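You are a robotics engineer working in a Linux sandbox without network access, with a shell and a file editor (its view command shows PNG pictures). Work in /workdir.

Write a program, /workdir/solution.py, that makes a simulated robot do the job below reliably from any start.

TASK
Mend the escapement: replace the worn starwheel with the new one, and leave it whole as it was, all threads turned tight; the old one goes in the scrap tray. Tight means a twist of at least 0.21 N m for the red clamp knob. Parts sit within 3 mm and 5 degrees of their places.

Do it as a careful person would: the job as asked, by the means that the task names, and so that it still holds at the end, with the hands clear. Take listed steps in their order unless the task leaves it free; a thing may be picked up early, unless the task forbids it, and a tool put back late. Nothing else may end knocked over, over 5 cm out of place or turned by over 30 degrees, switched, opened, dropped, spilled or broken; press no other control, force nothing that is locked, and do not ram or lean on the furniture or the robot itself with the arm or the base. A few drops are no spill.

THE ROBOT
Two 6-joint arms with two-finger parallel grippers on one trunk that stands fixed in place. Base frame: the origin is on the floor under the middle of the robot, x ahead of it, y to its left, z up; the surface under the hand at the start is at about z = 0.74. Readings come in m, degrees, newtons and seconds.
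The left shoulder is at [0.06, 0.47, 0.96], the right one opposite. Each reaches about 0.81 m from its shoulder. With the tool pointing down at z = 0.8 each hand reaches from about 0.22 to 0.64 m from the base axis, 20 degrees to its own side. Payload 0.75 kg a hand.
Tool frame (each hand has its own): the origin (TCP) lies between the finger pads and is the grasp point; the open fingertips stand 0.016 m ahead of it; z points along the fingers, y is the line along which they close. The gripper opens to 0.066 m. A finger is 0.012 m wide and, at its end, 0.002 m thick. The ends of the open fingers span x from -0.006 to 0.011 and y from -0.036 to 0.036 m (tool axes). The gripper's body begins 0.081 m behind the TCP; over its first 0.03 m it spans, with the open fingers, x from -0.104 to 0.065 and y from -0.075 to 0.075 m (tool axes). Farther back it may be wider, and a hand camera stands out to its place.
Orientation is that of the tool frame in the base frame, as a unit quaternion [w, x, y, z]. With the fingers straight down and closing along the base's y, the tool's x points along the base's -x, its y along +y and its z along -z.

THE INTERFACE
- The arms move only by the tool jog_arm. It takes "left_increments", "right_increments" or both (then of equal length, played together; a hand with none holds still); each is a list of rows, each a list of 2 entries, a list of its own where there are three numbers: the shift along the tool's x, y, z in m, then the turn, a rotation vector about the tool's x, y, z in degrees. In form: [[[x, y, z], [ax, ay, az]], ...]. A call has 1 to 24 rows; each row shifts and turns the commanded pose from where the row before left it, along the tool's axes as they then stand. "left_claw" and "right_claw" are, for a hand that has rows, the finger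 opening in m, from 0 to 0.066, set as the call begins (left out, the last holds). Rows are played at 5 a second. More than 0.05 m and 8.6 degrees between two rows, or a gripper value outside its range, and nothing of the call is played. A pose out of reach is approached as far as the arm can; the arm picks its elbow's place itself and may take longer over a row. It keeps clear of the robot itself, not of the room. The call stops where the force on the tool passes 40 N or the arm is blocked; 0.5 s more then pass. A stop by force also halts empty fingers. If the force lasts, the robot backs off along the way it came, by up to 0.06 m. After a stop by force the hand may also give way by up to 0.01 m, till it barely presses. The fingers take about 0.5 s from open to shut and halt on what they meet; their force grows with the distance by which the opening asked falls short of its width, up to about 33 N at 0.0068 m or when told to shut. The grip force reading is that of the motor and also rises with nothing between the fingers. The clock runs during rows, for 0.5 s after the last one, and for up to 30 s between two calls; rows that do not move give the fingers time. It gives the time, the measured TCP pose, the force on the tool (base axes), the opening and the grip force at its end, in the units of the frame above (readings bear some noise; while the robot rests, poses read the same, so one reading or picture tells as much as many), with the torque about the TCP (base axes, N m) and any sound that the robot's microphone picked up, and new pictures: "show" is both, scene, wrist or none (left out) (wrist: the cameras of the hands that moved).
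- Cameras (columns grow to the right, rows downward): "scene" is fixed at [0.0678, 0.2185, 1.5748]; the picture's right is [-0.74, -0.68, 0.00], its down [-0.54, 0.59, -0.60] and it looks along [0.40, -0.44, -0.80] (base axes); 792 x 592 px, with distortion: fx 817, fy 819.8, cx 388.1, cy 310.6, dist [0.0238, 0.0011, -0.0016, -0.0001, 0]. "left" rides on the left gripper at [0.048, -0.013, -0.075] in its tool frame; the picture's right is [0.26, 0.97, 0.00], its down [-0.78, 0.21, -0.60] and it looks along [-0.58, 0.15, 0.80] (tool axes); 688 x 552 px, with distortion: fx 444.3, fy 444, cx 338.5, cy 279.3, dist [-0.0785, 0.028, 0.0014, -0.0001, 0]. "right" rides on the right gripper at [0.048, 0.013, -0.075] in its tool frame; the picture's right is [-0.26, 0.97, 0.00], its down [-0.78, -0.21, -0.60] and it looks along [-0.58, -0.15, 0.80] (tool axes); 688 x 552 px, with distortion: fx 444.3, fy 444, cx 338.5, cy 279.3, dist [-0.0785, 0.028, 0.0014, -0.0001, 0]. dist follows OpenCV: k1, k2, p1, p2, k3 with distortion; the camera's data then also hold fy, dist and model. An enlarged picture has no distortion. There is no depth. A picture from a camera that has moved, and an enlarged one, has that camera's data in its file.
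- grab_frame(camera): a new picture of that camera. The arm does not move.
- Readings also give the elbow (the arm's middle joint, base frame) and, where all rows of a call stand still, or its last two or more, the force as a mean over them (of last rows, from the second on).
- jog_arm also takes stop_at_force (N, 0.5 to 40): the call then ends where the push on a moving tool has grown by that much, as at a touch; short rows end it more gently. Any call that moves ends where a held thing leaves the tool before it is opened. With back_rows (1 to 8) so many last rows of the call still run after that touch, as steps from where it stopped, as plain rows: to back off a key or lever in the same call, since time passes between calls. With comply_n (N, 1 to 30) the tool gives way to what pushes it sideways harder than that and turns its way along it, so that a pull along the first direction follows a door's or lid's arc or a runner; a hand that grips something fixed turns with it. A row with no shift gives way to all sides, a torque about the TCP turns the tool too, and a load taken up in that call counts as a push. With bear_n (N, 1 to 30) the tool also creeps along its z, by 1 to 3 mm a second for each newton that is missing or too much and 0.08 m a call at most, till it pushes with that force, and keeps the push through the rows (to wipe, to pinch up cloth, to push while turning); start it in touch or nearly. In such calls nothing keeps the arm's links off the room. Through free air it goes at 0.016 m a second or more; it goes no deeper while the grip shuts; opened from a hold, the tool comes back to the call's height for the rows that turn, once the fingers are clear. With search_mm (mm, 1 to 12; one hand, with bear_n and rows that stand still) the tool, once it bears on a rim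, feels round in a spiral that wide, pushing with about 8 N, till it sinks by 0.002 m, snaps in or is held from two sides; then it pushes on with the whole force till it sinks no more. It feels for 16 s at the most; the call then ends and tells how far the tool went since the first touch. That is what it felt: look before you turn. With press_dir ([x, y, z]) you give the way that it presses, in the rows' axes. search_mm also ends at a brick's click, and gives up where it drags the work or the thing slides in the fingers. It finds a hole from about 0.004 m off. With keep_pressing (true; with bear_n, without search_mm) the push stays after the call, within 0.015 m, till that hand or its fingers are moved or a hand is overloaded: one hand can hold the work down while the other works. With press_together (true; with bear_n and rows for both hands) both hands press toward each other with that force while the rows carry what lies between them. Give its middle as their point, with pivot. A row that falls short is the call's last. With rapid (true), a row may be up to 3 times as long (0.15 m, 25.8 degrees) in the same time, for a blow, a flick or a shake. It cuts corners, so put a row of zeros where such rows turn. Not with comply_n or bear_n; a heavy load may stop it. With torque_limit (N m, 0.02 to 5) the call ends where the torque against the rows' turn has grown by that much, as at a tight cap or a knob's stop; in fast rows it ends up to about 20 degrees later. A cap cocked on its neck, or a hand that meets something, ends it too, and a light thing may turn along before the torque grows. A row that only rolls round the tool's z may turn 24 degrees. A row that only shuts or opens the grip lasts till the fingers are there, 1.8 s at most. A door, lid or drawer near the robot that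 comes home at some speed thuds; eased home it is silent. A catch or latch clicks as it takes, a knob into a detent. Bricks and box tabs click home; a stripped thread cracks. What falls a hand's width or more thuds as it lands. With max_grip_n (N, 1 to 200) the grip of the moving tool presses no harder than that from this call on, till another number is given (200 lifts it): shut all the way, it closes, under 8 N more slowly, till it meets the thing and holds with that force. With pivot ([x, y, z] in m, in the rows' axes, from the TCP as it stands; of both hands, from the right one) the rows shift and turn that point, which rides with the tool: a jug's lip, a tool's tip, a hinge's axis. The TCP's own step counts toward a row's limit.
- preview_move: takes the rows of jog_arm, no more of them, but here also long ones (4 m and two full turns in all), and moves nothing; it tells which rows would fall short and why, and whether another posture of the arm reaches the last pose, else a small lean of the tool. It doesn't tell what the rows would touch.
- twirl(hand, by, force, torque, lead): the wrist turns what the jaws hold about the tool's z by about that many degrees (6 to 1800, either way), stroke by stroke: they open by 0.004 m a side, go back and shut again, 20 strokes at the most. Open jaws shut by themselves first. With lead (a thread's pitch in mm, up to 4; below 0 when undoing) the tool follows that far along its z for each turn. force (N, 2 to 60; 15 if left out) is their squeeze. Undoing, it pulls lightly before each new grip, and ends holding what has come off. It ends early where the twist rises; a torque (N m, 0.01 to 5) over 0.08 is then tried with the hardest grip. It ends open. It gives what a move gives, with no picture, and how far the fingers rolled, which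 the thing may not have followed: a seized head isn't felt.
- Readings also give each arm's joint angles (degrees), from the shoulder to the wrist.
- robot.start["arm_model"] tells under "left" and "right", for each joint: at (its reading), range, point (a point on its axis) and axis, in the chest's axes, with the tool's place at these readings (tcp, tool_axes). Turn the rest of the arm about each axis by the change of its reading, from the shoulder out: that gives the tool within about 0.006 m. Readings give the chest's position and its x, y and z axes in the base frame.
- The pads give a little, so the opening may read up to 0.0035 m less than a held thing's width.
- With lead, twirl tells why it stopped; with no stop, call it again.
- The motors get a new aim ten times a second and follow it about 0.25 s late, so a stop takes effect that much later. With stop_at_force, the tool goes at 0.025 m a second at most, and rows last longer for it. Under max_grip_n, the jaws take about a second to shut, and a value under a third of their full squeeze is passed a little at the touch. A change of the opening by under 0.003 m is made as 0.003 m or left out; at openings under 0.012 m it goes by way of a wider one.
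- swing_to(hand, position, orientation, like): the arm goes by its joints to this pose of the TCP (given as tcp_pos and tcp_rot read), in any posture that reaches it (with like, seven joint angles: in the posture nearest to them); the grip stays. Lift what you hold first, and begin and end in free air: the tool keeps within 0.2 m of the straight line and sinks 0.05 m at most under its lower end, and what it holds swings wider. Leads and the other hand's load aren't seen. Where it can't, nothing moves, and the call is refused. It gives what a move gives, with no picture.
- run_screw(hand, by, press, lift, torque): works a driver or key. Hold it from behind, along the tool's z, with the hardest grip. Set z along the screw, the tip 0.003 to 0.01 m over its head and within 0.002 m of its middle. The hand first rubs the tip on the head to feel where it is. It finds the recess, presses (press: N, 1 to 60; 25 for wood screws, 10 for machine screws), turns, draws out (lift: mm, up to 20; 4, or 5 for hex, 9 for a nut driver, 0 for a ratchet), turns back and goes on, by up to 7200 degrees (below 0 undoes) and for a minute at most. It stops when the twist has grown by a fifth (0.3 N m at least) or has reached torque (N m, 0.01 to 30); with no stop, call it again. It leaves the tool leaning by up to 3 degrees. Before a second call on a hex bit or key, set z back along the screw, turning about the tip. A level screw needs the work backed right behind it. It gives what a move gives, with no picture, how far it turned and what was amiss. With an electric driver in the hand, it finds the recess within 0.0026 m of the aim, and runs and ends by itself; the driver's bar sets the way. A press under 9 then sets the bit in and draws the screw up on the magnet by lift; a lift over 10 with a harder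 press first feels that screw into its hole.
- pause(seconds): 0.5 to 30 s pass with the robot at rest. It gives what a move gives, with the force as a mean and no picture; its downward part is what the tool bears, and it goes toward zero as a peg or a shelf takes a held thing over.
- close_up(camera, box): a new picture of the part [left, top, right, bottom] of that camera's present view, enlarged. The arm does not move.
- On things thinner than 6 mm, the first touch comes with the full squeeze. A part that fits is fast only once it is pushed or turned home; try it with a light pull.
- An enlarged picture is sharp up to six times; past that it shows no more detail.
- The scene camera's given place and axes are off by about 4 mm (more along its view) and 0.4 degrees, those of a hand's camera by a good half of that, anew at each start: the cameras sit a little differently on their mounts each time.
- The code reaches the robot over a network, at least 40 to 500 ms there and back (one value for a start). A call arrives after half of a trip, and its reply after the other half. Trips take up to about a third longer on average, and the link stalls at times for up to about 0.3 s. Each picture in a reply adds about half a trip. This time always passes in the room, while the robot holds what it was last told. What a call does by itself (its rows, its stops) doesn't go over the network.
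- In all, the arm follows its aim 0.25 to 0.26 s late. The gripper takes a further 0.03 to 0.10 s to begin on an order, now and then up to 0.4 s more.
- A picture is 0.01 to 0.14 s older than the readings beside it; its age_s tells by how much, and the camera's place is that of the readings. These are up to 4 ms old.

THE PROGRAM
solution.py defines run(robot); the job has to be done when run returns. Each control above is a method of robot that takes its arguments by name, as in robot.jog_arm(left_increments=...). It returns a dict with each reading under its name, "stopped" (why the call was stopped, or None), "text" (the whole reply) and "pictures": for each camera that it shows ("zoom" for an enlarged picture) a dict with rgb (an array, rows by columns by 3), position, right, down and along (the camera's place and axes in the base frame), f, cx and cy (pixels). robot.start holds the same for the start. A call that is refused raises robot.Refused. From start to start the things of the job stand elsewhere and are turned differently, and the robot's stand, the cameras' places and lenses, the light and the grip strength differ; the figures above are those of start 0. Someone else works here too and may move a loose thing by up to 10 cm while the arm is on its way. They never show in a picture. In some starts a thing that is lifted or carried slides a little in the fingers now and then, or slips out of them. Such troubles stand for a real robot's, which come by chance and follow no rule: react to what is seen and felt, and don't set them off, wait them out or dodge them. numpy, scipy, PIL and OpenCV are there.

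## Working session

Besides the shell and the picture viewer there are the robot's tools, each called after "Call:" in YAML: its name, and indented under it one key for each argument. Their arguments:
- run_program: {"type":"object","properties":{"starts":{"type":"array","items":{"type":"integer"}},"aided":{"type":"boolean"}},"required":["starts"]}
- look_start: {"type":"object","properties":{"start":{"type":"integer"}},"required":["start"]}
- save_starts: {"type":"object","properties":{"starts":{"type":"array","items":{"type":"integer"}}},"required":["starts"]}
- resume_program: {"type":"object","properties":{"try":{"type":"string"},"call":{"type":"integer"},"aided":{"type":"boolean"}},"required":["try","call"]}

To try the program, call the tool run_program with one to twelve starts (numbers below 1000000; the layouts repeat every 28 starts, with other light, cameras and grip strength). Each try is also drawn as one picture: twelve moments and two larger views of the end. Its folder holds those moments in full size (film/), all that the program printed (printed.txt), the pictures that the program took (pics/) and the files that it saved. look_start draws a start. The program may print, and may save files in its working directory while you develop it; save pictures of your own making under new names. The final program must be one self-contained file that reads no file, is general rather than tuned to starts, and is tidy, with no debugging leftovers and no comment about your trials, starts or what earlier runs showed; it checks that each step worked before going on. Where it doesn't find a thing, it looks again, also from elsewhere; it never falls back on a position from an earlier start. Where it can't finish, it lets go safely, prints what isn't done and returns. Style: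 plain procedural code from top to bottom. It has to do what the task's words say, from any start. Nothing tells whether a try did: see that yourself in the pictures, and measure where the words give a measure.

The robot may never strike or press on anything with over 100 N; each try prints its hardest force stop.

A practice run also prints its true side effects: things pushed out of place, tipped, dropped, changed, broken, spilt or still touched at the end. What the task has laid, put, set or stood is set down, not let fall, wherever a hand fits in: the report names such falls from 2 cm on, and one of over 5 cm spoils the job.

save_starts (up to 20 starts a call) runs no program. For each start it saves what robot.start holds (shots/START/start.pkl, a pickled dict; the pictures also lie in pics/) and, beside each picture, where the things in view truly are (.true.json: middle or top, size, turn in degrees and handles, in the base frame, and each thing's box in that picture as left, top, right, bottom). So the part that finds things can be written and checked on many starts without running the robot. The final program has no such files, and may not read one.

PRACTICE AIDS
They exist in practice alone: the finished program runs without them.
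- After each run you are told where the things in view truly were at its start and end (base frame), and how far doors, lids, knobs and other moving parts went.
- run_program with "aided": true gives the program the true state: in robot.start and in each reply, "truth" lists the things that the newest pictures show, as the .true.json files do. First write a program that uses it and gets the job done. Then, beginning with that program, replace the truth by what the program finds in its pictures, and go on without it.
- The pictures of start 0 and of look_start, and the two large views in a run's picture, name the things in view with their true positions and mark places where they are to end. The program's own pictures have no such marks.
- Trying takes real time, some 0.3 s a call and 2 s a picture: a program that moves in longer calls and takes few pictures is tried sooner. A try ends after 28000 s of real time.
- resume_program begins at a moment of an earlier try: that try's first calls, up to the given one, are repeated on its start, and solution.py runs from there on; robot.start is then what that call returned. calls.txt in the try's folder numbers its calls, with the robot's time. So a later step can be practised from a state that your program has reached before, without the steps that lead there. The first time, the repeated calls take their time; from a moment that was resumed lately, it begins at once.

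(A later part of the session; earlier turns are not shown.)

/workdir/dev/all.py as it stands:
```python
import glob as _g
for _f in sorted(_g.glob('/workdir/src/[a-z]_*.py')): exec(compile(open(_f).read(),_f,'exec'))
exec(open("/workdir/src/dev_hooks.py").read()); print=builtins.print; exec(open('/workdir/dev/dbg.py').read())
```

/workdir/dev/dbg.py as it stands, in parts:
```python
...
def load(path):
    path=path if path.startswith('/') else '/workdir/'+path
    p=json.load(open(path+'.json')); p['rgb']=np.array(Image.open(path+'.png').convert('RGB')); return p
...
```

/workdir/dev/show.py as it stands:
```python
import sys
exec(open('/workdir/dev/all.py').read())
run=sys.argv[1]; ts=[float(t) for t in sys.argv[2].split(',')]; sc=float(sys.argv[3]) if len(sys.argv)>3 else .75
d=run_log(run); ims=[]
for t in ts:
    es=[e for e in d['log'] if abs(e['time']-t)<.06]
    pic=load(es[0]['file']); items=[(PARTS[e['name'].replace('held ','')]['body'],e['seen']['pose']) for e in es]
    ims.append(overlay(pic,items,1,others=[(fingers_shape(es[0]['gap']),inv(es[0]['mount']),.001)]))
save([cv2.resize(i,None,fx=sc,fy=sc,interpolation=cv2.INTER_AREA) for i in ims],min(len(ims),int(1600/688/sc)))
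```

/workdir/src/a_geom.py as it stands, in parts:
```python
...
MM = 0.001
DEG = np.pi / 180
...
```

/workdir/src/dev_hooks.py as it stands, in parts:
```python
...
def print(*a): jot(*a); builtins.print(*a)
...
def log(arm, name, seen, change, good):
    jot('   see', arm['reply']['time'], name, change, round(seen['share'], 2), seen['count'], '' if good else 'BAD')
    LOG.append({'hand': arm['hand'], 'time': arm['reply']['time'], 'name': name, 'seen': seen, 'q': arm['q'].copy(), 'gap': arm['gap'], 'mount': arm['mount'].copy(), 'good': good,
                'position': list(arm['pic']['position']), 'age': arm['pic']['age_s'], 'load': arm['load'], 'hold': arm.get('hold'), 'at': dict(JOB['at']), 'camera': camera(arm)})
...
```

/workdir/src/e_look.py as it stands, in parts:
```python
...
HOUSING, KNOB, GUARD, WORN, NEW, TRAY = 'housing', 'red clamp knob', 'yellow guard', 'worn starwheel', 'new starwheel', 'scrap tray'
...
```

View /tmp/a.png

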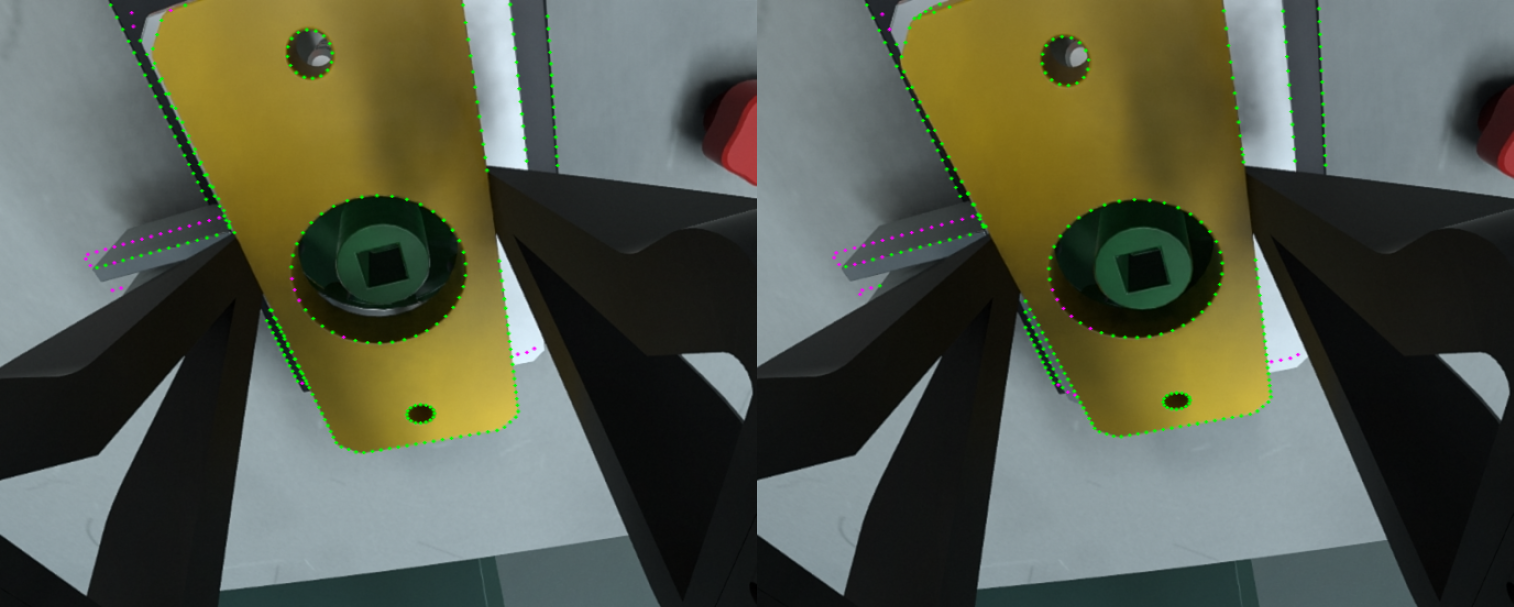

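```bash
cd /workdir; sed -n 203,232p runs/014_start20/notes.txt | cut -c1-260; python - <<'E'
exec(open('/workdir/dev/all.py').read())
d=pickle.load(open('runs/014_start20/log.pkl','rb'))
for c in d['calls']:
    if 351<c['time']<366: print(c['hand'],c['time'],c['q']/DEG, None if c['aim'] is None else c['aim'][:3,3]*1000,c['force'],[ (x['centre'],x['tilt']) for x in (c['truth'] or []) if x['name']==NEW])
s=pickle.load(open('runs/014_start20/state_189.pkl','rb'))
print(s['arms'][0]['error'][:6]/DEG,s['arms'][0]['error'][6:]/MM, s['arms'][0]['band']/DEG)
E
sed -n 1,3p runs/014_start20/notes.txt; sed -n 105,120p runs/014_start20/notes.txt | cut -c1-150
```

```text
   spot scrap tray [ 432.93 -272.7   739.78   -0.41   -0.14   86.1 ] 1.0 189
   spot red clamp knob [331.94 -51.15 736.75  -0.01   0.27   8.6 ] 0.848 112
   spot red clamp knob [772.62  32.27 737.07   0.27  -0.25  -2.32] 0.414 55
   spot yellow guard [ 485.49 -419.94  752.86   -0.84   -0.36   91.12] 0.223 91
   spot yellow guard [ 669.55 -223.25  748.51    1.17   -1.44  165.02] 0.311 101
   spot yellow guard [ 722.48 -122.47  725.99   -0.81   -0.41   62.66] 0.233 68
PLAN new starwheel on the housing left -69.924 15 [442.23 -46.8  766.     0.     0.     0.07]
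   mount left [ 0.05 -0.12 -2.5   0.16 -0.28 -0.11] 0.785 102
   see 336.4 housing [  0.77   6.97 -14.76   1.64  -0.7   -0.06] 0.72 93 
   see 336.4 new starwheel [ 3.96  0.86  2.59 -0.24 -0.9   0.19] 0.58 76 
      miss [-1.41 -1.21  2.15] [-0.05 -0.21  0.19]
      miss [1.02 0.03 1.4 ] [-0.09  0.    0.36]
   see 342.4 housing [ 3.41  1.15  2.57 -0.39 -0.5   0.65] 0.61 59 
   see 342.4 new starwheel [ 1.31  1.57  2.47  0.97 -0.02  0.1 ] 0.59 105 
      miss [ 0.46  1.39 -0.95] [ 0.34 -0.06 -0.23]
   see 346.6 housing [-1.63  3.09  3.25 -0.62 -0.04  0.  ] 0.79 56 
   see 346.6 new starwheel [-2.45 -1.26 -0.86  0.55  0.71 -0.95] 0.77 131 
      miss [-0.28  0.8  -0.14] [0.1  0.11 0.47]
   see 349.9 housing [-0.1   2.04  2.16 -0.14 -0.23  0.03] 0.82 67 
   see 349.9 new starwheel [ 0.6  -0.11 -0.15  0.04  0.19  0.15] 0.76 109 
   grasp miss [0.69 1.04 0.82]
   gripped t 351.8 tool [479.95 117.1  765.92] J [36.4, 44.7, 0.0, 80.7, 10.9, 43.2, -40.8] F [-2.4, 1.5, 2.8] [0.03, 0.07, -0.06] gap 0.0209 32.9
   lifted t 352.7 tool [479.79 117.62 768.52] J [36.4, 44.4, 0.0, 80.6, 10.7, 43.6, -40.1] F [1.3, -0.9, -3.7] [-0.05, -0.15, 0.01] gap 0.0209 33.0
   lifted t 353.9 tool [478.98 117.88 774.56] J [36.5, 43.8, 0.0, 80.5, 10.7, 44.5, -40.1] F [1.9, -0.5, -3.6] [-0.07, -0.12, 0.01] gap 0.0209 33.7
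   see 354.8 housing [ 0.  0.  0.  0. -0. -0.] 0.0 0 BAD
   see 354.8 held new starwheel [-0.1  -0.3   0.29 -0.17  0.11 -0.11] 0.83 102 
===== new starwheel held call 189 housing:442,-47,740,0 scrap:434,-267,740,86 red:331,-48,740,15 yellow:320,-160,740,0 worn:436,-265,744,-19
   !! 358.5 left stopped in row 6 (left hand): the force on the tool passed its limit at 60 N (the readings are from after the stop); the commanded pose is now the measured one ['stops so far: 1, the hardest at 60 N']
Trying again: the left hand met something on its way.
===== setback call 191 housing:442,-47,740,0 scrap:434,-267,740,86 red:331,-48,740,15 yellow:320,-160,740,0 worn:436,-265,744,-19
left 351.8 [ 36.45  44.64  80.69  10.91  43.21 -40.8 ] [479.79 132.13 761.29] [-2.4, 1.5, 2.8] [([0.478, 0.13, 0.755], 0)]
left 352.7 [ 36.45  44.37  80.63  10.71  43.63 -40.1 ] [483.42 127.48 780.66] [1.3, -0.9, -3.7] [([0.478, 0.131, 0.758], 0)]
left 353.9 [ 36.45  43.75  80.52  10.69  44.52 -40.1 ] [483.74 126.98 787.58] [1.9, -0.5, -3.6] [([0.477, 0.13, 0.763], 0)]
left 354.8 [ 36.47  43.76  80.48  10.69  44.47 -40.1 ] [483.74 126.98 787.58] [1.0, -1.0, -3.7] [([0.477, 0.13, 0.764], 0)]
left 356.3 [ 36.51  39.06  77.54   9.7   52.04 -38.3 ] [486.41 124.15 841.47] [0.5, -0.6, -3.2] [([0.481, 0.127, 0.818], 0)]
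left 358.5 [45.1  65.43 35.8  -0.4  77.88 -9.5 ] [429.56 -21.67 759.3 ] [2.2, -2.1, 7.2] [([0.474, 0.058, 0.766], 6)]
left 360.1 [44.93 64.93 33.64 -0.79 80.23 -8.9 ] [484.32  49.37 789.35] [-1.4, 2.6, -0.6] [([0.479, 0.058, 0.782], 6)]
left 361.4 [44.91 66.19 23.1  -1.1  88.71 -8.5 ] [491.31  46.9  828.12] [-4.9, 4.9, 1.1] [([0.485, 0.054, 0.824], 5)]
left 363.6 [58.77 29.9  91.92 -1.71 43.72  3.3 ] [325.96  38.61 847.91] [3.6, -5.0, -3.5] [([0.32, 0.048, 0.83], 8)]
left 364.7 [58.59 33.84 95.45 -1.3  35.85  3.4 ] [321.42  49.69 787.41] [0.6, -0.3, 0.4] [([0.317, 0.052, 0.784], 8)]
left 365.6 [58.58 33.9  95.53 -1.21 35.72  3.4 ] [321.42  49.69 787.41] [-0.2, -1.1, 2.5] [([0.317, 0.053, 0.783], 8)]
[-1.9  -1.07 -7.45  0.13  8.29 -0.86] [-24.03 -10.91 -42.11] [[-0.07  0.16]
 [-0.51  0.78]
 [ 0.3   0.18]
 [-0.4   0.05]
 [-0.42  0.09]
 [ 0.24  0.07]]
   find housing [442.23 -46.8  738.67  -0.35   0.03   0.07] 0.872 796
   spot new starwheel [479.24 119.41 743.3    0.18  -0.02  75.78] 0.683 146
   spot scrap tray [ 432.74 -272.75  739.86   -0.31   -0.12   86.13] 0.995 188
PLAN yellow guard on the table right 90.183 0 [ 320.   -160.    740.      0.      0.      0.07]
   mount right [-1.15  3.63 -2.   -0.21  0.12 -0.01] 1.0 141
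   see 204.9 housing [-0.78 -2.36 -0.04 -0.17 -0.01  0.05] 0.96 251 
   see 204.9 yellow guard [ 0.42  1.02  0.35 -0.12  0.03 -0.14] 1.0 167 
      miss [-0.12  0.25 -0.97] [-0.18  0.13  0.2 ]
   see 208.1 housing [ 2.18  2.65 -0.22  0.04 -0.02 -0.01] 0.98 223 
   see 208.1 yellow guard [ 1.01  2.08  0.48 -0.12  0.06 -0.15] 0.99 164 
      miss [-0.11 -0.17  0.04] [-0.16  0.12  0.07]
   see 211.0 housing [ 0.99  1.4   0.11  0.05 -0.05 -0.02] 0.98 197 
   see 211.0 yellow guard [ 0.9   1.55  0.43 -0.14  0.06 -0.17] 0.99 156 
      miss [0.79 1.62 1.73] [ 0.3  -0.25 -0.23]
      miss [-0.35 -0.75  1.46] [-0.23  0.2   0.11]
      miss [ 0.41 -0.4  -1.14] [ 0.03 -0.03  0.07]
   see 217.6 housing [ 0.97  1.08 -0.15  0.04 -0.08  0.01] 0.86 134 
   see 217.6 yellow guard [ 0.7   1.37  0.27 -0.05  0.13 -0.07] 0.96 157 
   grasp miss [ 0.83  0.31 -1.54]
```

```bash
cd /workdir; python dev/show.py 014_start20 336.4,342.4,349.9
```

```text
(no output)
```

View /tmp/a.png

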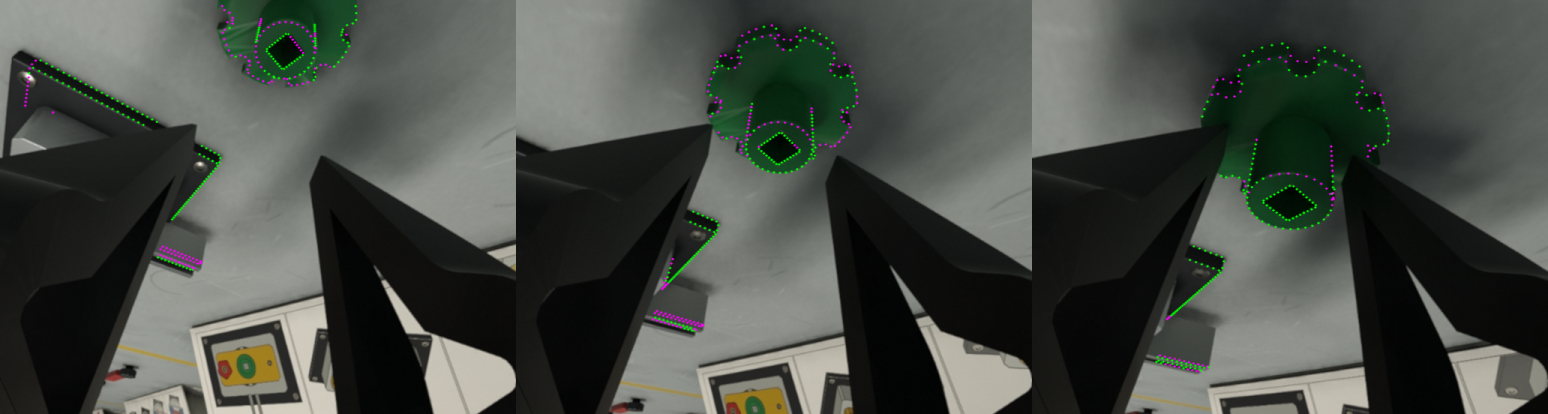

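```bash
cd /workdir && ls src dev runs && wc -l src/* && cat src/a_geom.py src/b_parts.py
```

```text
dev:
P.pkl
all.py
arm0.py
ba.py
build.py
dbg.py
digest.py
ed.py
fing.pkl
kin0.py
knob.py
lib0.py
models.py
mont.py
mount.pkl
show.py
slides.py
vis.py

runs:
003_start0
004_start0
005_start0
006_start0
007_start0
008_start0
009_start0
010_start0
011_start0
012_start1
012_start2
012_start3
012_start4
013_start0
013_start10
013_start11
013_start12
013_start13
013_start14
013_start15
013_start5
013_start6
013_start7
013_start8
013_start9
014_start10
014_start14
014_start16
014_start17
014_start18
014_start19
014_start20
014_start21
014_start22
014_start23
014_start5
014_start6
015_start16
016_start16
017_start17
018_start17
019_start17
020_start1

src:
a_geom.py
b_parts.py
c_vision.py
d_arm.py
dev_hooks.py
e_look.py
f_survey.py
g_hands.py
h_task.py
  128 src/a_geom.py
   72 src/b_parts.py
  149 src/c_vision.py
  193 src/d_arm.py
   50 src/dev_hooks.py
  136 src/e_look.py
  196 src/f_survey.py
  200 src/g_hands.py
  222 src/h_task.py
 1346 total
from itertools import chain

import numpy as np
import cv2
from scipy.spatial.transform import Rotation

MM = 0.001
DEG = np.pi / 180

# ---------------------------------------------------------------- poses


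def pose_of(pos=(0, 0, 0), rot=np.eye(3)):
    T = np.eye(4)
    T[:3, :3], T[:3, 3] = rot, pos
    return T


def turn(axis, degrees):
    return pose_of(rot=Rotation.from_euler(axis, degrees, degrees=True).as_matrix())


def shift(x, y, z):
    return pose_of((x, y, z))


def inv(T):
    return pose_of(-T[:3, :3].T @ T[:3, 3], T[:3, :3].T)


def from_twist(v):
    return pose_of(v[:3], Rotation.from_rotvec(v[3:]).as_matrix())


def to_twist(T):
    return np.r_[T[:3, 3], Rotation.from_matrix(T[:3, :3]).as_rotvec()]


def carry(T, points):
    return np.asarray(points) @ T[:3, :3].T + T[:3, 3]


def spread(millimetres, degrees):
    return np.diag(np.r_[np.array(millimetres) * MM, np.array(degrees) * DEG] ** 2)


def unit(v):
    return v / (np.linalg.norm(v, axis=-1, keepdims=True) + 1e-12)


def raised(T, by):
    return shift(0, 0, by) @ T


def turned(T, yaws):
    return [T @ turn('z', yaw) for yaw in yaws]


def yaw_of(T):
    return np.arctan2(T[..., 1, 0], T[..., 0, 0]) / DEG


def tilt_of(T):
    return np.arccos(T[..., 2, 2].clip(-1, 1)) / DEG


def wrapped(angle, period=360):
    return (angle + period / 2) % period - period / 2


def level(T, z):
    return shift(T[0, 3], T[1, 3], z) @ turn('z', yaw_of(T))

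# ---------------------------------------------------------------- shapes


TONES = np.array([[-1 / 3, -1 / 3, -1 / 3], [1 / 3, 1 / 3, 1 / 3], [0.5, 0.5, -1], [1, -1, 0], [-1, 1, 0], [1, 0, -1]], np.float32)
PLAIN, DARK, LIGHT, YELLOW, RED, GREEN, ORANGE = range(-1, 6)
NEVER, NEAR, ALWAYS = range(3)


def circle(r, x=0.0, y=0.0, n=40):
    a = np.arange(n) * 2 * np.pi / n
    return np.c_[x + r * np.cos(a), y + r * np.sin(a)]


def box(a, b, cut=0.0, x=0.0, y=0.0):
    half = [(a, b - cut), (a - cut, b), (cut - a, b), (-a, b - cut)] if cut else [(a, b), (-a, b)]
    return np.vstack([half, -np.array(half)]) + (x, y)


def rim(outline, z, up, tone, pitch=2.0, crease=NEAR, flare=0.0):
    """Samples along a level outline (mm): point, tangent, the two faces' normals, tone, and whether it shows as a crease."""
    rows = []
    for a, b in zip(outline, np.roll(outline, -1, 0)):
        t = unit(b - a)
        n = max(1, int(round(np.linalg.norm(b - a) / pitch)))
        for s in (np.arange(n) + 0.5) / n:
            rows.append([*(a + s * (b - a)) * MM, z * MM, *t, 0, 0, 0, up, *unit(np.array([t[1], -t[0], flare])), tone, crease])
    return rows


def walls(low, z0, high, z1):
    """Corners of two like outlines at two heights, and the normals of the walls between them."""
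    A, B = np.c_[low, np.full(len(low), z0)] * MM, np.c_[high, np.full(len(high), z1)] * MM
    return A, B, unit(np.cross(unit(np.roll(A, -1, 0) - A), unit(B - A)))


def uprights(low, z0, high, z1, tone, pitch=2.0):
    A, B, N = walls(low, z0, high, z1)
    n = max(1, int(round((z1 - z0) / pitch)))
    return [[*(a + (k + 0.5) / n * (b - a)), *unit(b - a), *n1, *n2, tone, 0]
            for a, b, n1, n2 in zip(A, B, np.roll(N, 1, 0), N) if np.cross(n1, n2)[2] > 0 for k in range(n)]


def prism(outline, z0, z1, tone, pitch=2.0):
    return rim(outline, z1, 1, tone, pitch) + rim(outline, z0, -1, tone, pitch) + uprights(outline, z0, outline, z1, tone, pitch)


def solid(low, z0, z1, high=None):
    """The planes round a convex prism or frustum (mm), for telling what it hides."""
    A, B, N = walls(low, z0, low if high is None else high, z1)
    return np.vstack([np.c_[N, (N * A).sum(1)], [0, 0, 1, z1 * MM], [0, 0, -1, -z0 * MM]])


def shape(edges, solids):
    return {'edges': np.array(edges, float), 'solids': solids}


def placed(body, T):
    E, R = body['edges'].copy(), T[:3, :3]
    E[:, :3] = carry(T, E[:, :3])
    for k in (3, 6, 9):
        E[:, k:k + 3] = E[:, k:k + 3] @ R.T
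    return shape(E, [np.c_[p[:, :3] @ R.T, p[:, 3] + p[:, :3] @ R.T @ T[:3, 3]] for p in body['solids']])


def joined(*bodies):
    return shape(np.vstack([b['edges'] for b in bodies]), [s for b in bodies for s in b['solids']])


def fingers_shape(gap):
    edges, solids = [], []
    for side in (1, -1):
        def section(x0, x1, y0, y1):
            corners = np.array([(x1, y0), (x1, y1), (x0, y1), (x0, y0)]) + (0, gap / MM / 2)
            return corners if side > 0 else (corners * (1, -1))[::-1]
        tip, root = section(-1.15, 8.9, 0.1, 1.8), section(-17.05, 18.05, 4.4, 21)
        edges += rim(tip, 15.2, 1, DARK, 0.7, NEVER, 0.1) + uprights(root, -30, tip, 15.2, DARK, 1.5)
        solids += [solid(root, -30, 15.2, tip), solid(section(-32, 27, 5, 45), -75, -30, root), solid(section(0, 30, 6, 45), -75, -42)]
    return shape(edges, solids)


def housing_shape():
    plate, block, shaft = box(55.05, 80.15), box(39.95, 62, 3.9), box(4, 4)
    edges = prism(plate, 0, 7.5, DARK, 3) + rim(block, 34, 1, PLAIN, 3) + uprights(block, 7.5, block, 34, PLAIN, 3)
    edges += rim(circle(28.95, n=60)[::-1], 34, 1, PLAIN, 3) + rim(shaft, 42, 1, PLAIN, 1.6) + uprights(shaft, 34, shaft, 42, PLAIN)
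    solids = [solid(plate, 0, 7.5), solid(block, 7.5, 34), solid(shaft, 34, 42)]
    for side, top in ((1, 46.2), (-1, 54.3)):
        rail, peg = box(22.5, 2.33, 0, 62.5, 6.52 * side), circle(3, 0, 44.1 * side, 16)
        edges += rim(rail, 34.1, 1, PLAIN, 3) + uprights(peg, 34, peg, top - 1, PLAIN) + rim(circle(1.95, 0, 44.1 * side, 8), top, 1, PLAIN, flare=1)
        solids += [solid(rail, 18, 34.1), solid(peg[::2], 34, top - 1)]
    return shape(edges, solids)


def guard_shape():
    slab = box(24.95, 56, 4.95)
    edges = prism(slab, 0, 11, YELLOW, 2.5) + rim(circle(18.25)[::-1], 11, 1, YELLOW, 3, ALWAYS)
    for y in (-44.1, 44.1):
        edges += rim(circle(3.7, 0, y, 16)[::-1], 11, 1, YELLOW, 2, ALWAYS)
    return shape(edges, [solid(slab, 0, 11)])


def knob_shape():
    a = np.arange(60) * np.pi / 30
    head, stem = (13.85 + 1.08 * np.cos(5 * a))[:, None] * np.c_[np.cos(a), np.sin(a)], circle(8, n=24)
    edges = rim(head, 23.9, 1, RED, 2, NEVER) + rim(head, 13.9, -1, RED) + uprights(head, 13.9, head, 23.9, RED)
    edges += rim(stem, 0, -1, RED) + uprights(stem, 0, stem, 13.9, RED)
    edges += rim(circle(6.2, n=24)[::-1], 25.2, 1, RED, 2, ALWAYS, 5) + rim(circle(3.36, n=16)[::-1], 25.2, 1, LIGHT, 2, ALWAYS, 5)
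    return shape(edges, [solid(circle(12.85, n=15), 13.9, 23.9), solid(circle(8, n=12), 0, 13.9)])


def wheel_shape(tone, notch, radius=27.5, pitch=26.5):
    x = (radius ** 2 - notch ** 2 + pitch ** 2) / (2 * pitch)
    a, b = np.arccos(x / radius), np.arccos((x - pitch) / notch)
    s, t = np.linspace(-b, b - 2 * np.pi, 7), np.linspace(a, np.pi / 4 - a, 6)[1:]
    tooth = np.r_[np.c_[pitch + notch * np.cos(s), notch * np.sin(s)], radius * np.c_[np.cos(t), np.sin(t)]]
    teeth, hub = [tooth @ turn('z', 45 * k)[:2, :2].T for k in range(8)], circle(11.1, n=32)
    disc = np.vstack([tooth[:-1] for tooth in teeth])
    edges = rim(disc, 7.55, 1, tone, 5) + rim(disc, 0, -1, tone, 5) + rim(circle(10.83, n=32), 30, 1, PLAIN) + uprights(hub, 7.55, hub, 30, PLAIN)
    edges += rim(box(5, 5)[::-1], 30, 1, LIGHT, 1.25, ALWAYS, 5)
    solids = [solid(np.r_[[[0, 0]], tooth[[6, 9, 11]]], 0, 7.55) for tooth in teeth]
    return shape(edges, solids + [solid(circle(pitch - notch, n=16), 0, 7.55), solid(hub[::2], 7.55, 30)])


def tray_shape():
    low, top = box(58, 47.9, 4.8), box(59.8, 49.9, 4.8)
    edges = rim(top, 26, 1, ORANGE, 2.5, NEVER) + rim(low, 0, -1, ORANGE, 2.5, NEVER) + uprights(low, 0, top, 26, ORANGE, 2.5)
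    return shape(edges, [solid(low, 0, 26, top)])
```

```bash
cd /workdir && cat src/c_vision.py src/d_arm.py
```

```text
# ---------------------------------------------------------------- pictures


NARROW, WIDE = (8, 5, 3, 2, 2), (14, 10, 6, 4, 3, 2, 2)


def project(pic, X):
    x, y = (X[:, :2] / np.maximum(X[:, 2:], 1e-3)).T
    k1, k2, p1, p2, k3 = pic.get('dist', np.zeros(5))
    r2 = np.minimum(x * x + y * y, 2.0)
    g = 1 + r2 * (k1 + r2 * (k2 + r2 * k3))
    u = x * g + 2 * p1 * x * y + p2 * (r2 + 2 * x * x)
    v = y * g + 2 * p2 * x * y + p1 * (r2 + 2 * y * y)
    return np.c_[pic['f'] * u + pic['cx'], pic.get('fy', pic['f']) * v + pic['cy']]


def rays(pic, uv):
    K = np.array([[pic['f'], 0, pic['cx']], [0, pic.get('fy', pic['f']), pic['cy']], [0, 0, 1.0]])
    xy = cv2.undistortPoints(np.asarray(uv, float).reshape(-1, 1, 2), K, np.asarray(pic.get('dist', np.zeros(5)), float))[:, 0]
    return np.c_[xy, np.ones(len(xy))]


def stated_pose(pic):
    return pose_of(pic['position'], Rotation.from_matrix(np.array([pic['right'], pic['down'], pic['along']]).T).as_matrix())


def hidden(X, body, T, grow):
    """Which points (camera frame) lie behind a body that stands at T, grown by a margin."""
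    eye, P = inv(T)[:3, 3], carry(inv(T), X)
    out = np.zeros(len(X), bool)
    for planes in body['solids']:
        room = planes[:, 3] + grow - planes[:, :3] @ eye
        rate = (P - eye) @ planes[:, :3].T
        s = room / np.where(np.abs(rate) < 1e-12, 1e-12, rate)
        out |= np.where(rate < 0, s, 0).max(1).clip(0) < np.where(rate >= 0, s, 1).min(1).clip(None, 1)
    return out


def seen_edges(pic, body, T, others, creases):
    """The body's edge samples that are in view: index, pixel, outward normal, tone, and whether the edge is sure to show."""
    E, R = body['edges'], T[:3, :3]
    X = carry(T, E[:, :3])
    n1, n2 = E[:, 6:9] @ R.T, E[:, 9:12] @ R.T
    f1, f2 = (n1 * X).sum(1) < 0, (n2 * X).sum(1) < 0
    k = np.flatnonzero(((f1 != f2) | (f1 & f2 & (E[:, 13] > 1 - creases))) & (X[:, 2] > 0.02))
    uv = project(pic, X[k])
    h, w = pic['rgb'].shape[:2]
    k = k[(uv > 3).all(1) & (uv < (w - 4, h - 4)).all(1)]
    k = k[~hidden(X[k], body, T, -0.25 * MM)]
    for other, To, grow in others:
        k = k[~hidden(X[k], other, To, grow)]
    uv = project(pic, X[k])
    t = unit(project(pic, X[k] + 1e-4 * E[k, 3:6] @ R.T) - uv)
    n = np.c_[t[:, 1], -t[:, 0]]
    away = n2[k] + n1[k] * np.where(f1[k] != f2[k], 1, -(n1[k] * n2[k]).sum(1))[:, None]
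    n *= np.where(((project(pic, X[k] + 1e-4 * away) - uv) * n).sum(1) < 0, -1, 1)[:, None]
    sure = (f1[k] != f2[k]) | (E[k, 13] == ALWAYS)
    return k, uv, n, np.where(sure, E[k, 12], PLAIN).astype(int), sure


def smooth(pic, sigma):
    if sigma not in pic:
        pic[sigma] = cv2.GaussianBlur(pic['rgb'].astype(np.float32), (0, 0), sigma)
    return pic[sigma]


def find_steps(pic, uv, n, tone, reach):
    """Along each normal, the offset (pixels) and strength of the best step in that edge's tone."""
    s = np.arange(-reach - 1.5, reach + 1.6, 0.5)
    at = (uv[:, None] + s[None, :, None] * n[:, None]).astype(np.float32)
    side = np.c_[n[:, 1], -n[:, 0]][:, None].astype(np.float32)
    strip = sum(cv2.remap(smooth(pic, 0.7), at + d * side, None, cv2.INTER_LINEAR, borderMode=cv2.BORDER_REPLICATE) for d in (-1, 0, 1)) / 3
    step = strip[:, :-4] - strip[:, 4:]
    g = np.where(tone[:, None] < 0, np.abs(step.mean(2)), (step * TONES[tone][:, None]).sum(2))
    peak = (g[:, 1:-1] >= g[:, :-2]) & (g[:, 1:-1] > g[:, 2:]) & (g[:, 1:-1] > 3)
    s = s[3:-3]
    merit = np.where(peak, np.sqrt(g[:, 1:-1].clip(0)) * np.exp(-0.5 * (s / reach) ** 2), 0)
    j, i = merit.argmax(1), np.arange(len(uv))
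    a, b, c = g[i, j], g[i, j + 1], g[i, j + 2]
    return s[j] + 0.25 * ((a - c) / np.minimum(a - 2 * b + c, -1e-6)).clip(-1, 1), np.where(merit[i, j] > 0, b, 0)


def fit(pic, body, T0, doubt, others=(), start=None, reaches=NARROW):
    """Pull a body's pose (camera frame) onto the picture's edges. doubt: the guess's covariance along and about the body's axes.
    Gives the pose, the doubt left, the share of the outline that was found and the number of samples that agree."""
    T, prior = T0 if start is None else start, np.linalg.inv(doubt)
    for reach in reaches:
        k, uv, n, tone, sure = seen_edges(pic, body, T, others, reach <= 3)
        if len(k) < 12:
            return {'pose': T0, 'doubt': doubt, 'share': 0.0, 'count': 0}
        offset, strength = find_steps(pic, uv, n, tone, reach)
        goal, P = uv + offset[:, None] * n, body['edges'][k, :3]
        for cut in (1.5, 1.0, 0.7, 0.5):
            X = carry(T, P)
            miss = ((goal - project(pic, X)) * n).sum(1)
            g = (np.c_[n, -(n * X[:, :2]).sum(1) / X[:, 2]] * pic['f'] / X[:, 2:]) @ T[:3, :3]
            A = np.c_[g, np.cross(P, g)]
            w = np.minimum(strength / 15, 1) * (1 - np.minimum(np.abs(miss) / (cut * reach + 0.5), 1) ** 2) ** 2 / max(2, reach / 2) ** 2
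            known = A.T @ (A * w[:, None]) + prior
            T = T @ from_twist(np.linalg.solve(known, A.T @ (w * miss) - prior @ to_twist(inv(T0) @ T)))
    good = (np.abs(miss) < 1.0) & (strength > 5)
    return {'pose': T, 'doubt': np.linalg.inv(known), 'share': good[sure].sum() / max(1, sure.sum()), 'count': int(good.sum())}


def sweep(pic, body, poses, others, span):
    """Try the body's outline in each pose at all shifts within span pixels; gives the shifted poses, the best first."""
    cell = int(np.clip(span / 12, 1, 3))
    m = int(span / cell) + 1
    img = cv2.resize(smooth(pic, 0.7 * cell), None, fx=1 / cell, fy=1 / cell, interpolation=cv2.INTER_AREA)
    grads = np.stack([cv2.Sobel(img, -1, 1, 0) @ TONES.T, cv2.Sobel(img, -1, 0, 1) @ TONES.T], -1) / 8
    grads = np.pad(grads.transpose(2, 0, 1, 3), ((0, 0), (m, m + 1), (m, m + 1), (0, 0)))
    found = []
    for T in poses:
        k, uv, n, tone, _ = seen_edges(pic, body, T, others, False)
        score = np.zeros((2 * m + 1, 2 * m + 1))
        for (u, v), normal, t in zip((uv / cell).astype(int), n, tone):
            step = np.tanh(-(grads[max(t, 0), v:v + 2 * m + 1, u:u + 2 * m + 1] @ normal) / 8)
            score += step if t != PLAIN else 0.5 * np.abs(step)
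        if len(k):
            move = (np.array(np.unravel_index(score.argmax(), score.shape))[::-1] - m) * cell
            a, b = unit(rays(pic, [uv.mean(0), uv.mean(0) + move]))
            T = from_twist(np.r_[0, 0, 0, np.cross(a, b)]) @ T
        found.append((-score.max() / np.sqrt(len(k) + 1), T))
    return [T for _, T in sorted(found, key=lambda item: item[0])]


def colours(pic):
    """Hue, saturation and brightness, with the picture's greys made neutral and 1 bright."""
    if 'hsv' not in pic:
        greys = smooth(pic, 0.7)[::6, ::6].reshape(-1, 3)
        greys = greys[(greys.min(1) > 0.7 * greys.max(1)) & (greys.max(1) > 70) & (greys.max(1) < 245)]
        white = np.median(greys, 0) if len(greys) > 200 else np.full(3, 130)
        pic['hsv'] = cv2.cvtColor((smooth(pic, 0.7) / white).astype(np.float32), cv2.COLOR_RGB2HSV)
    return pic['hsv']


def patches(pic, C, hue, z):
    """Where patches of a hue lie if they are at the height z, and their areas (square metres)."""
    h, s, v = cv2.split(colours(pic))
    mask = (((h - hue[0]) % 360 < hue[1] - hue[0]) & (s > hue[2]) & (v > 0.15)).astype(np.uint8)
    mask = cv2.morphologyEx(cv2.morphologyEx(mask, cv2.MORPH_OPEN, np.ones((3, 3))), cv2.MORPH_CLOSE, np.ones((7, 7)))
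    _, _, stats, middles = cv2.connectedComponentsWithStats(mask)
    found = []
    for pixels, middle in zip(stats[1:, 4], middles[1:]):
        ray = C[:3, :3] @ rays(pic, middle)[0]
        depth = (z - C[2, 3]) / min(ray[2], -1e-6)
        if pixels > 25 and 0 < depth < 2:
            found.append((C[:3, 3] + depth * ray, pixels * (depth / pic['f']) ** 2))
    return found

# ---------------------------------------------------------------- arms


JOINTS = [0, 1, 3, 4, 5, 6]
DOWN = pose_of(rot=np.diag([-1.0, 1.0, -1.0]))
STILL = [[0, 0, 0], [0, 0, 0]]
OPEN = 0.066
REACH, EASY_REACH = 0.61, 0.585


class Setback(Exception):
    """A step went wrong in a way that a fresh look and another try may mend."""


def make_arm(robot, hand):
    start, model = robot.start, robot.start['arm_model'][hand]
    chest = pose_of(start['chest position'], np.array(start['chest axes']).T)
    arm = {'robot': robot, 'hand': hand, 'side': 1 if hand == 'left' else -1, 'load': None, 'slipped': False, 'parked': False,
           'at': np.array(model['at'])[JOINTS] * DEG, 'range': np.array(model['range'])[JOINTS] * DEG,
           'point': carry(chest, np.array(model['point'])[JOINTS]), 'axis': unit(np.array(model['axis'])[JOINTS] @ chest[:3, :3].T),
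           'home': chest @ pose_of(model['tcp'], Rotation.from_matrix(np.array(model['tool_axes']).T).as_matrix()),
           'error': np.zeros(9), 'error_doubt': np.diag(np.r_[np.array([0.8, 1, 1.5, 2.5, 2.5, 2.5]) * DEG, [7 * MM] * 2, 4 * MM] ** 2),
           'band': np.c_[[0, -0.8, 0.4, 0, -0.2, 0], [0.16, 0.85, 0.15, 0.12, 0.08, 0.05]] * DEG,
           'band_doubt': np.array([np.diag([0.5, h]) * DEG ** 2 for h in (0.005, 0.1, 0.01, 0.003, 0.003, 0.001)]),
           'mount_doubt': spread([2.3] * 3, [0.23] * 3)}
    take_reading(arm, start)
    arm['aim'] = forward(arm, arm['q'])[0]
    arm['mount'] = inv(arm['aim']) @ stated_pose(arm['pic'])
    arm['stated_mount'] = arm['mount']  # DEV
    return arm


def forward(arm, q):
    T, axes, points = np.eye(4), [], []
    for axis, point, angle in zip(arm['axis'], arm['point'], q - arm['at']):
        axes.append(T[:3, :3] @ axis)
        points.append(carry(T, point))
        R = cv2.Rodrigues(axis * angle)[0]
        T = T @ pose_of(point - R @ point, R)
    T = T @ arm['home']
    return T, np.vstack([np.cross(axes, T[:3, 3] - np.array(points)).T, np.transpose(axes)])


def way_to(T, goal):
    return np.r_[goal[:3, 3] - T[:3, 3], cv2.Rodrigues(goal[:3, :3] @ T[:3, :3].T)[0][:, 0]]


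def tool(arm, q=None):
    """Where the tool truly is: the readings with the errors that the camera has shown."""
    return shift(*arm['error'][6:]) @ forward(arm, (arm['q'] if q is None else q) + arm['error'][:6])[0]


def camera(arm):
    return tool(arm) @ arm['mount']


def joints_for(arm, goal, q):
    goal, q = shift(*-arm['error'][6:]) @ goal, q + arm['error'][:6]
    for _ in range(40):
        T, J = forward(arm, q)
        step = np.linalg.solve(J.T @ J + 2e-5 * np.eye(6), J.T @ way_to(T, goal))
        q = q + step * min(1, 0.4 / (np.abs(step).max() + 1e-12))
        q[2] = max(q[2], 8 * DEG)
        if np.abs(step).max() < 2e-5:
            break
    return q - arm['error'][:6]


def posture_for(arm, goal):
    q = joints_for(arm, goal, np.r_[arm['q'][:5], 0])
    q[5] = (q[5] + np.pi) % (2 * np.pi) - np.pi
    return q


def take_reading(arm, reply):
    hand = arm['hand']
    q = np.array(reply[hand + '_joint angles'])[JOINTS] * DEG
    T, J = forward(arm, q)
    arm['q'] = q + np.linalg.pinv(J[:3]) @ (reply[hand + '_tcp_pos'] - T[:3, 3])
    arm['gap'], arm['reply'] = reply[hand + '_finger_gap'], reply
    arm['pic'] = dict(reply['pictures'][hand]) if hand in reply.get('pictures', {}) else None


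def picture(arm):
    if arm['pic'] is None:
        play(arm, [], still=1, show='wrist')
    return arm['pic']


def play(arm, aims, claw=None, still=0, show='none', **options):
    """Send commanded poses as rows. False if the robot stopped the call."""
    rows, T = [], arm['aim']
    for aim in aims:
        v = to_twist(inv(T) @ aim)
        roll_only = np.abs(v[:5]).max() < 1e-6
        n = int(max(np.linalg.norm(v[:3]) / 0.048, np.linalg.norm(v[3:]) / ((23.9 if roll_only else 8.4) * DEG))) + 1
        for k in range(n):
            step = to_twist(inv(from_twist(v * k / n)) @ from_twist(v * (k + 1) / n)).round(7)
            rows.append([step[:3].tolist(), (step[3:] / DEG).tolist()])
        T = aim
    rows += [STILL] * still
    if claw is not None:
        options[arm['hand'] + '_claw'] = float(claw)
    for k in range(0, len(rows), 24):
        reply = arm['robot'].jog_arm(**{arm['hand'] + '_increments': rows[k:k + 24]}, show=show if k + 24 >= len(rows) else 'none', **options)
        take_reading(arm, reply)
        arm['dev_aim'] = T if k + 24 >= len(rows) else None  # DEV
        remark(arm)  # DEV
        if reply['stopped']:
            arm['aim'] = forward(arm, arm['q'])[0]
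            arm['band_doubt'][:, 0, 0] += DEG ** 2
            if 'left the tool' in reply['stopped']:
                arm['slipped'] = True
                raise Setback(f"something slipped out of the {arm['hand']} hand")
            return False
    arm['aim'] = T
    return True


def move(arm, goal, pace=0.03, free=True, wiggle=0, **options):
    """Straight to a true pose. Each joint is ordered past its goal by its friction band, which free moves keep learning.
    A wiggle (degrees of roll) at the end brings the arm to rest nearer to its order."""
    start, end = tool(arm), posture_for(arm, goal)
    roll = np.clip(end[5], -172 * DEG, 172 * DEG) - arm['q'][5]
    way = way_to(start, tool(arm, np.r_[end[:5], arm['q'][5]]))
    n = int(max(np.linalg.norm(way[:3]) / pace, np.linalg.norm(way_to(start, goal)[3:]) / (7 * DEG), (abs(roll) - np.linalg.norm(way[3:])) / (7 * DEG))) + 1
    qs = [arm['q']]
    for k in range(1, n + 1):
        qs.append(joints_for(arm, pose_of(start[:3, 3] + way[:3] * k / n, cv2.Rodrigues(way[3:] * k / n)[0] @ start[:3, :3]), qs[-1]))
    qs = np.array(qs)
    qs[:, 5] += np.linspace(0, roll, n + 1)
    sides = np.sign(np.diff(qs, axis=0)) * (np.abs(np.diff(qs, axis=0)) > 0.03 * DEG / n)
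    aims = [forward(arm, q)[0] for q in qs[1:] + arm['band'][:, 0] + sides * arm['band'][:, 1]]
    done = play(arm, aims + turned(aims[-1], [wiggle, -wiggle, wiggle, 0] if wiggle else []), **options)
    far = np.linalg.norm(way[:3]) + 0.05 * abs(roll)
    arm['error_doubt'] += np.diag(np.r_[[1.5 * DEG] * 6, [8 * MM] * 3] ** 2) * far ** 2
    if done and free:
        arm['band_doubt'] += np.diag([(0.015 * DEG) ** 2 + (3 * DEG * far) ** 2, (0.003 * DEG) ** 2 + (0.3 * DEG * far) ** 2])
        for j in np.flatnonzero(sides[-1]):
            h, P = np.array([1, sides[-1, j]]), arm['band_doubt'][j]
            gain = P @ h / (h @ P @ h + ((0.06, 0.15, 0.2, 0.08, 0.12, 0.1)[j] * (1 if wiggle else 2) * DEG + 2 * DEG * far) ** 2)
            arm['band'][j] += gain * (qs[-1, j] - arm['q'][j])
            arm['band_doubt'][j] = P - np.outer(gain, h @ P)
        arm['band'][:, 1] = arm['band'][:, 1].clip(0, 1.6 * DEG)
    return done


def settle(arm, goal, within=1.2 * MM, tries=4, **options):
    for _ in range(tries):
        move(arm, goal, wiggle=1.5, **options)
        miss = way_to(tool(arm), goal)
        note('      miss', miss[:3] / MM, miss[3:] / DEG)  # DEV
        if np.linalg.norm(miss[:3] * (1, 1, 0.4)) < within:
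            return True
    return False


def grip(arm, gap, **options):
    play(arm, [], claw=gap, still=3, **options)


def hand_pose(point, yaw, lean=0.0):
    """The tool at a point, its camera looking along yaw, its fingers leaning that way."""
    return shift(*point) @ turn('z', yaw) @ turn('y', -lean) @ DOWN


def bearing(arm, point):
    d = point - arm['point'][1]
    return np.arctan2(d[..., 1], d[..., 0]) / DEG


def strain(arm, T, reach=REACH):
    """How awkward tool poses are for an arm; infinite where they, or the air above them, are out of reach."""
    wrist = T[..., :3, 3] - 0.2 * T[..., :3, 2] - arm['error'][6:] - arm['point'][1]
    far = np.maximum(np.linalg.norm(wrist, axis=-1), np.linalg.norm(wrist + (0, 0, 0.035), axis=-1))
    twist, tilt = np.abs(wrapped(yaw_of(T @ DOWN) - bearing(arm, T[..., :3, 3]))), tilt_of(T @ DOWN)
    return np.where((far > reach) | (twist > 150) | (tilt > 52), np.inf, twist / 30 + (far - 0.57).clip(0) * 150 + tilt / 8)


def roll_of(arm):
    return arm['q'][5] * forward(arm, arm['q'])[1][5, 5] / DEG


def roll(arm, to, pace=23, **options):
    """Turn the last joint alone, counter-clockwise from above as the angle grows."""
    by = to - roll_of(arm)
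    return play(arm, turned(arm['aim'], np.linspace(0, -by, int(abs(by) / pace) + 2)[1:]), **options)


def relax(arm):
    """Stop pushing: order each joint to where it is."""
    play(arm, [forward(arm, arm['q'] + arm['band'][:, 0])[0]])
```

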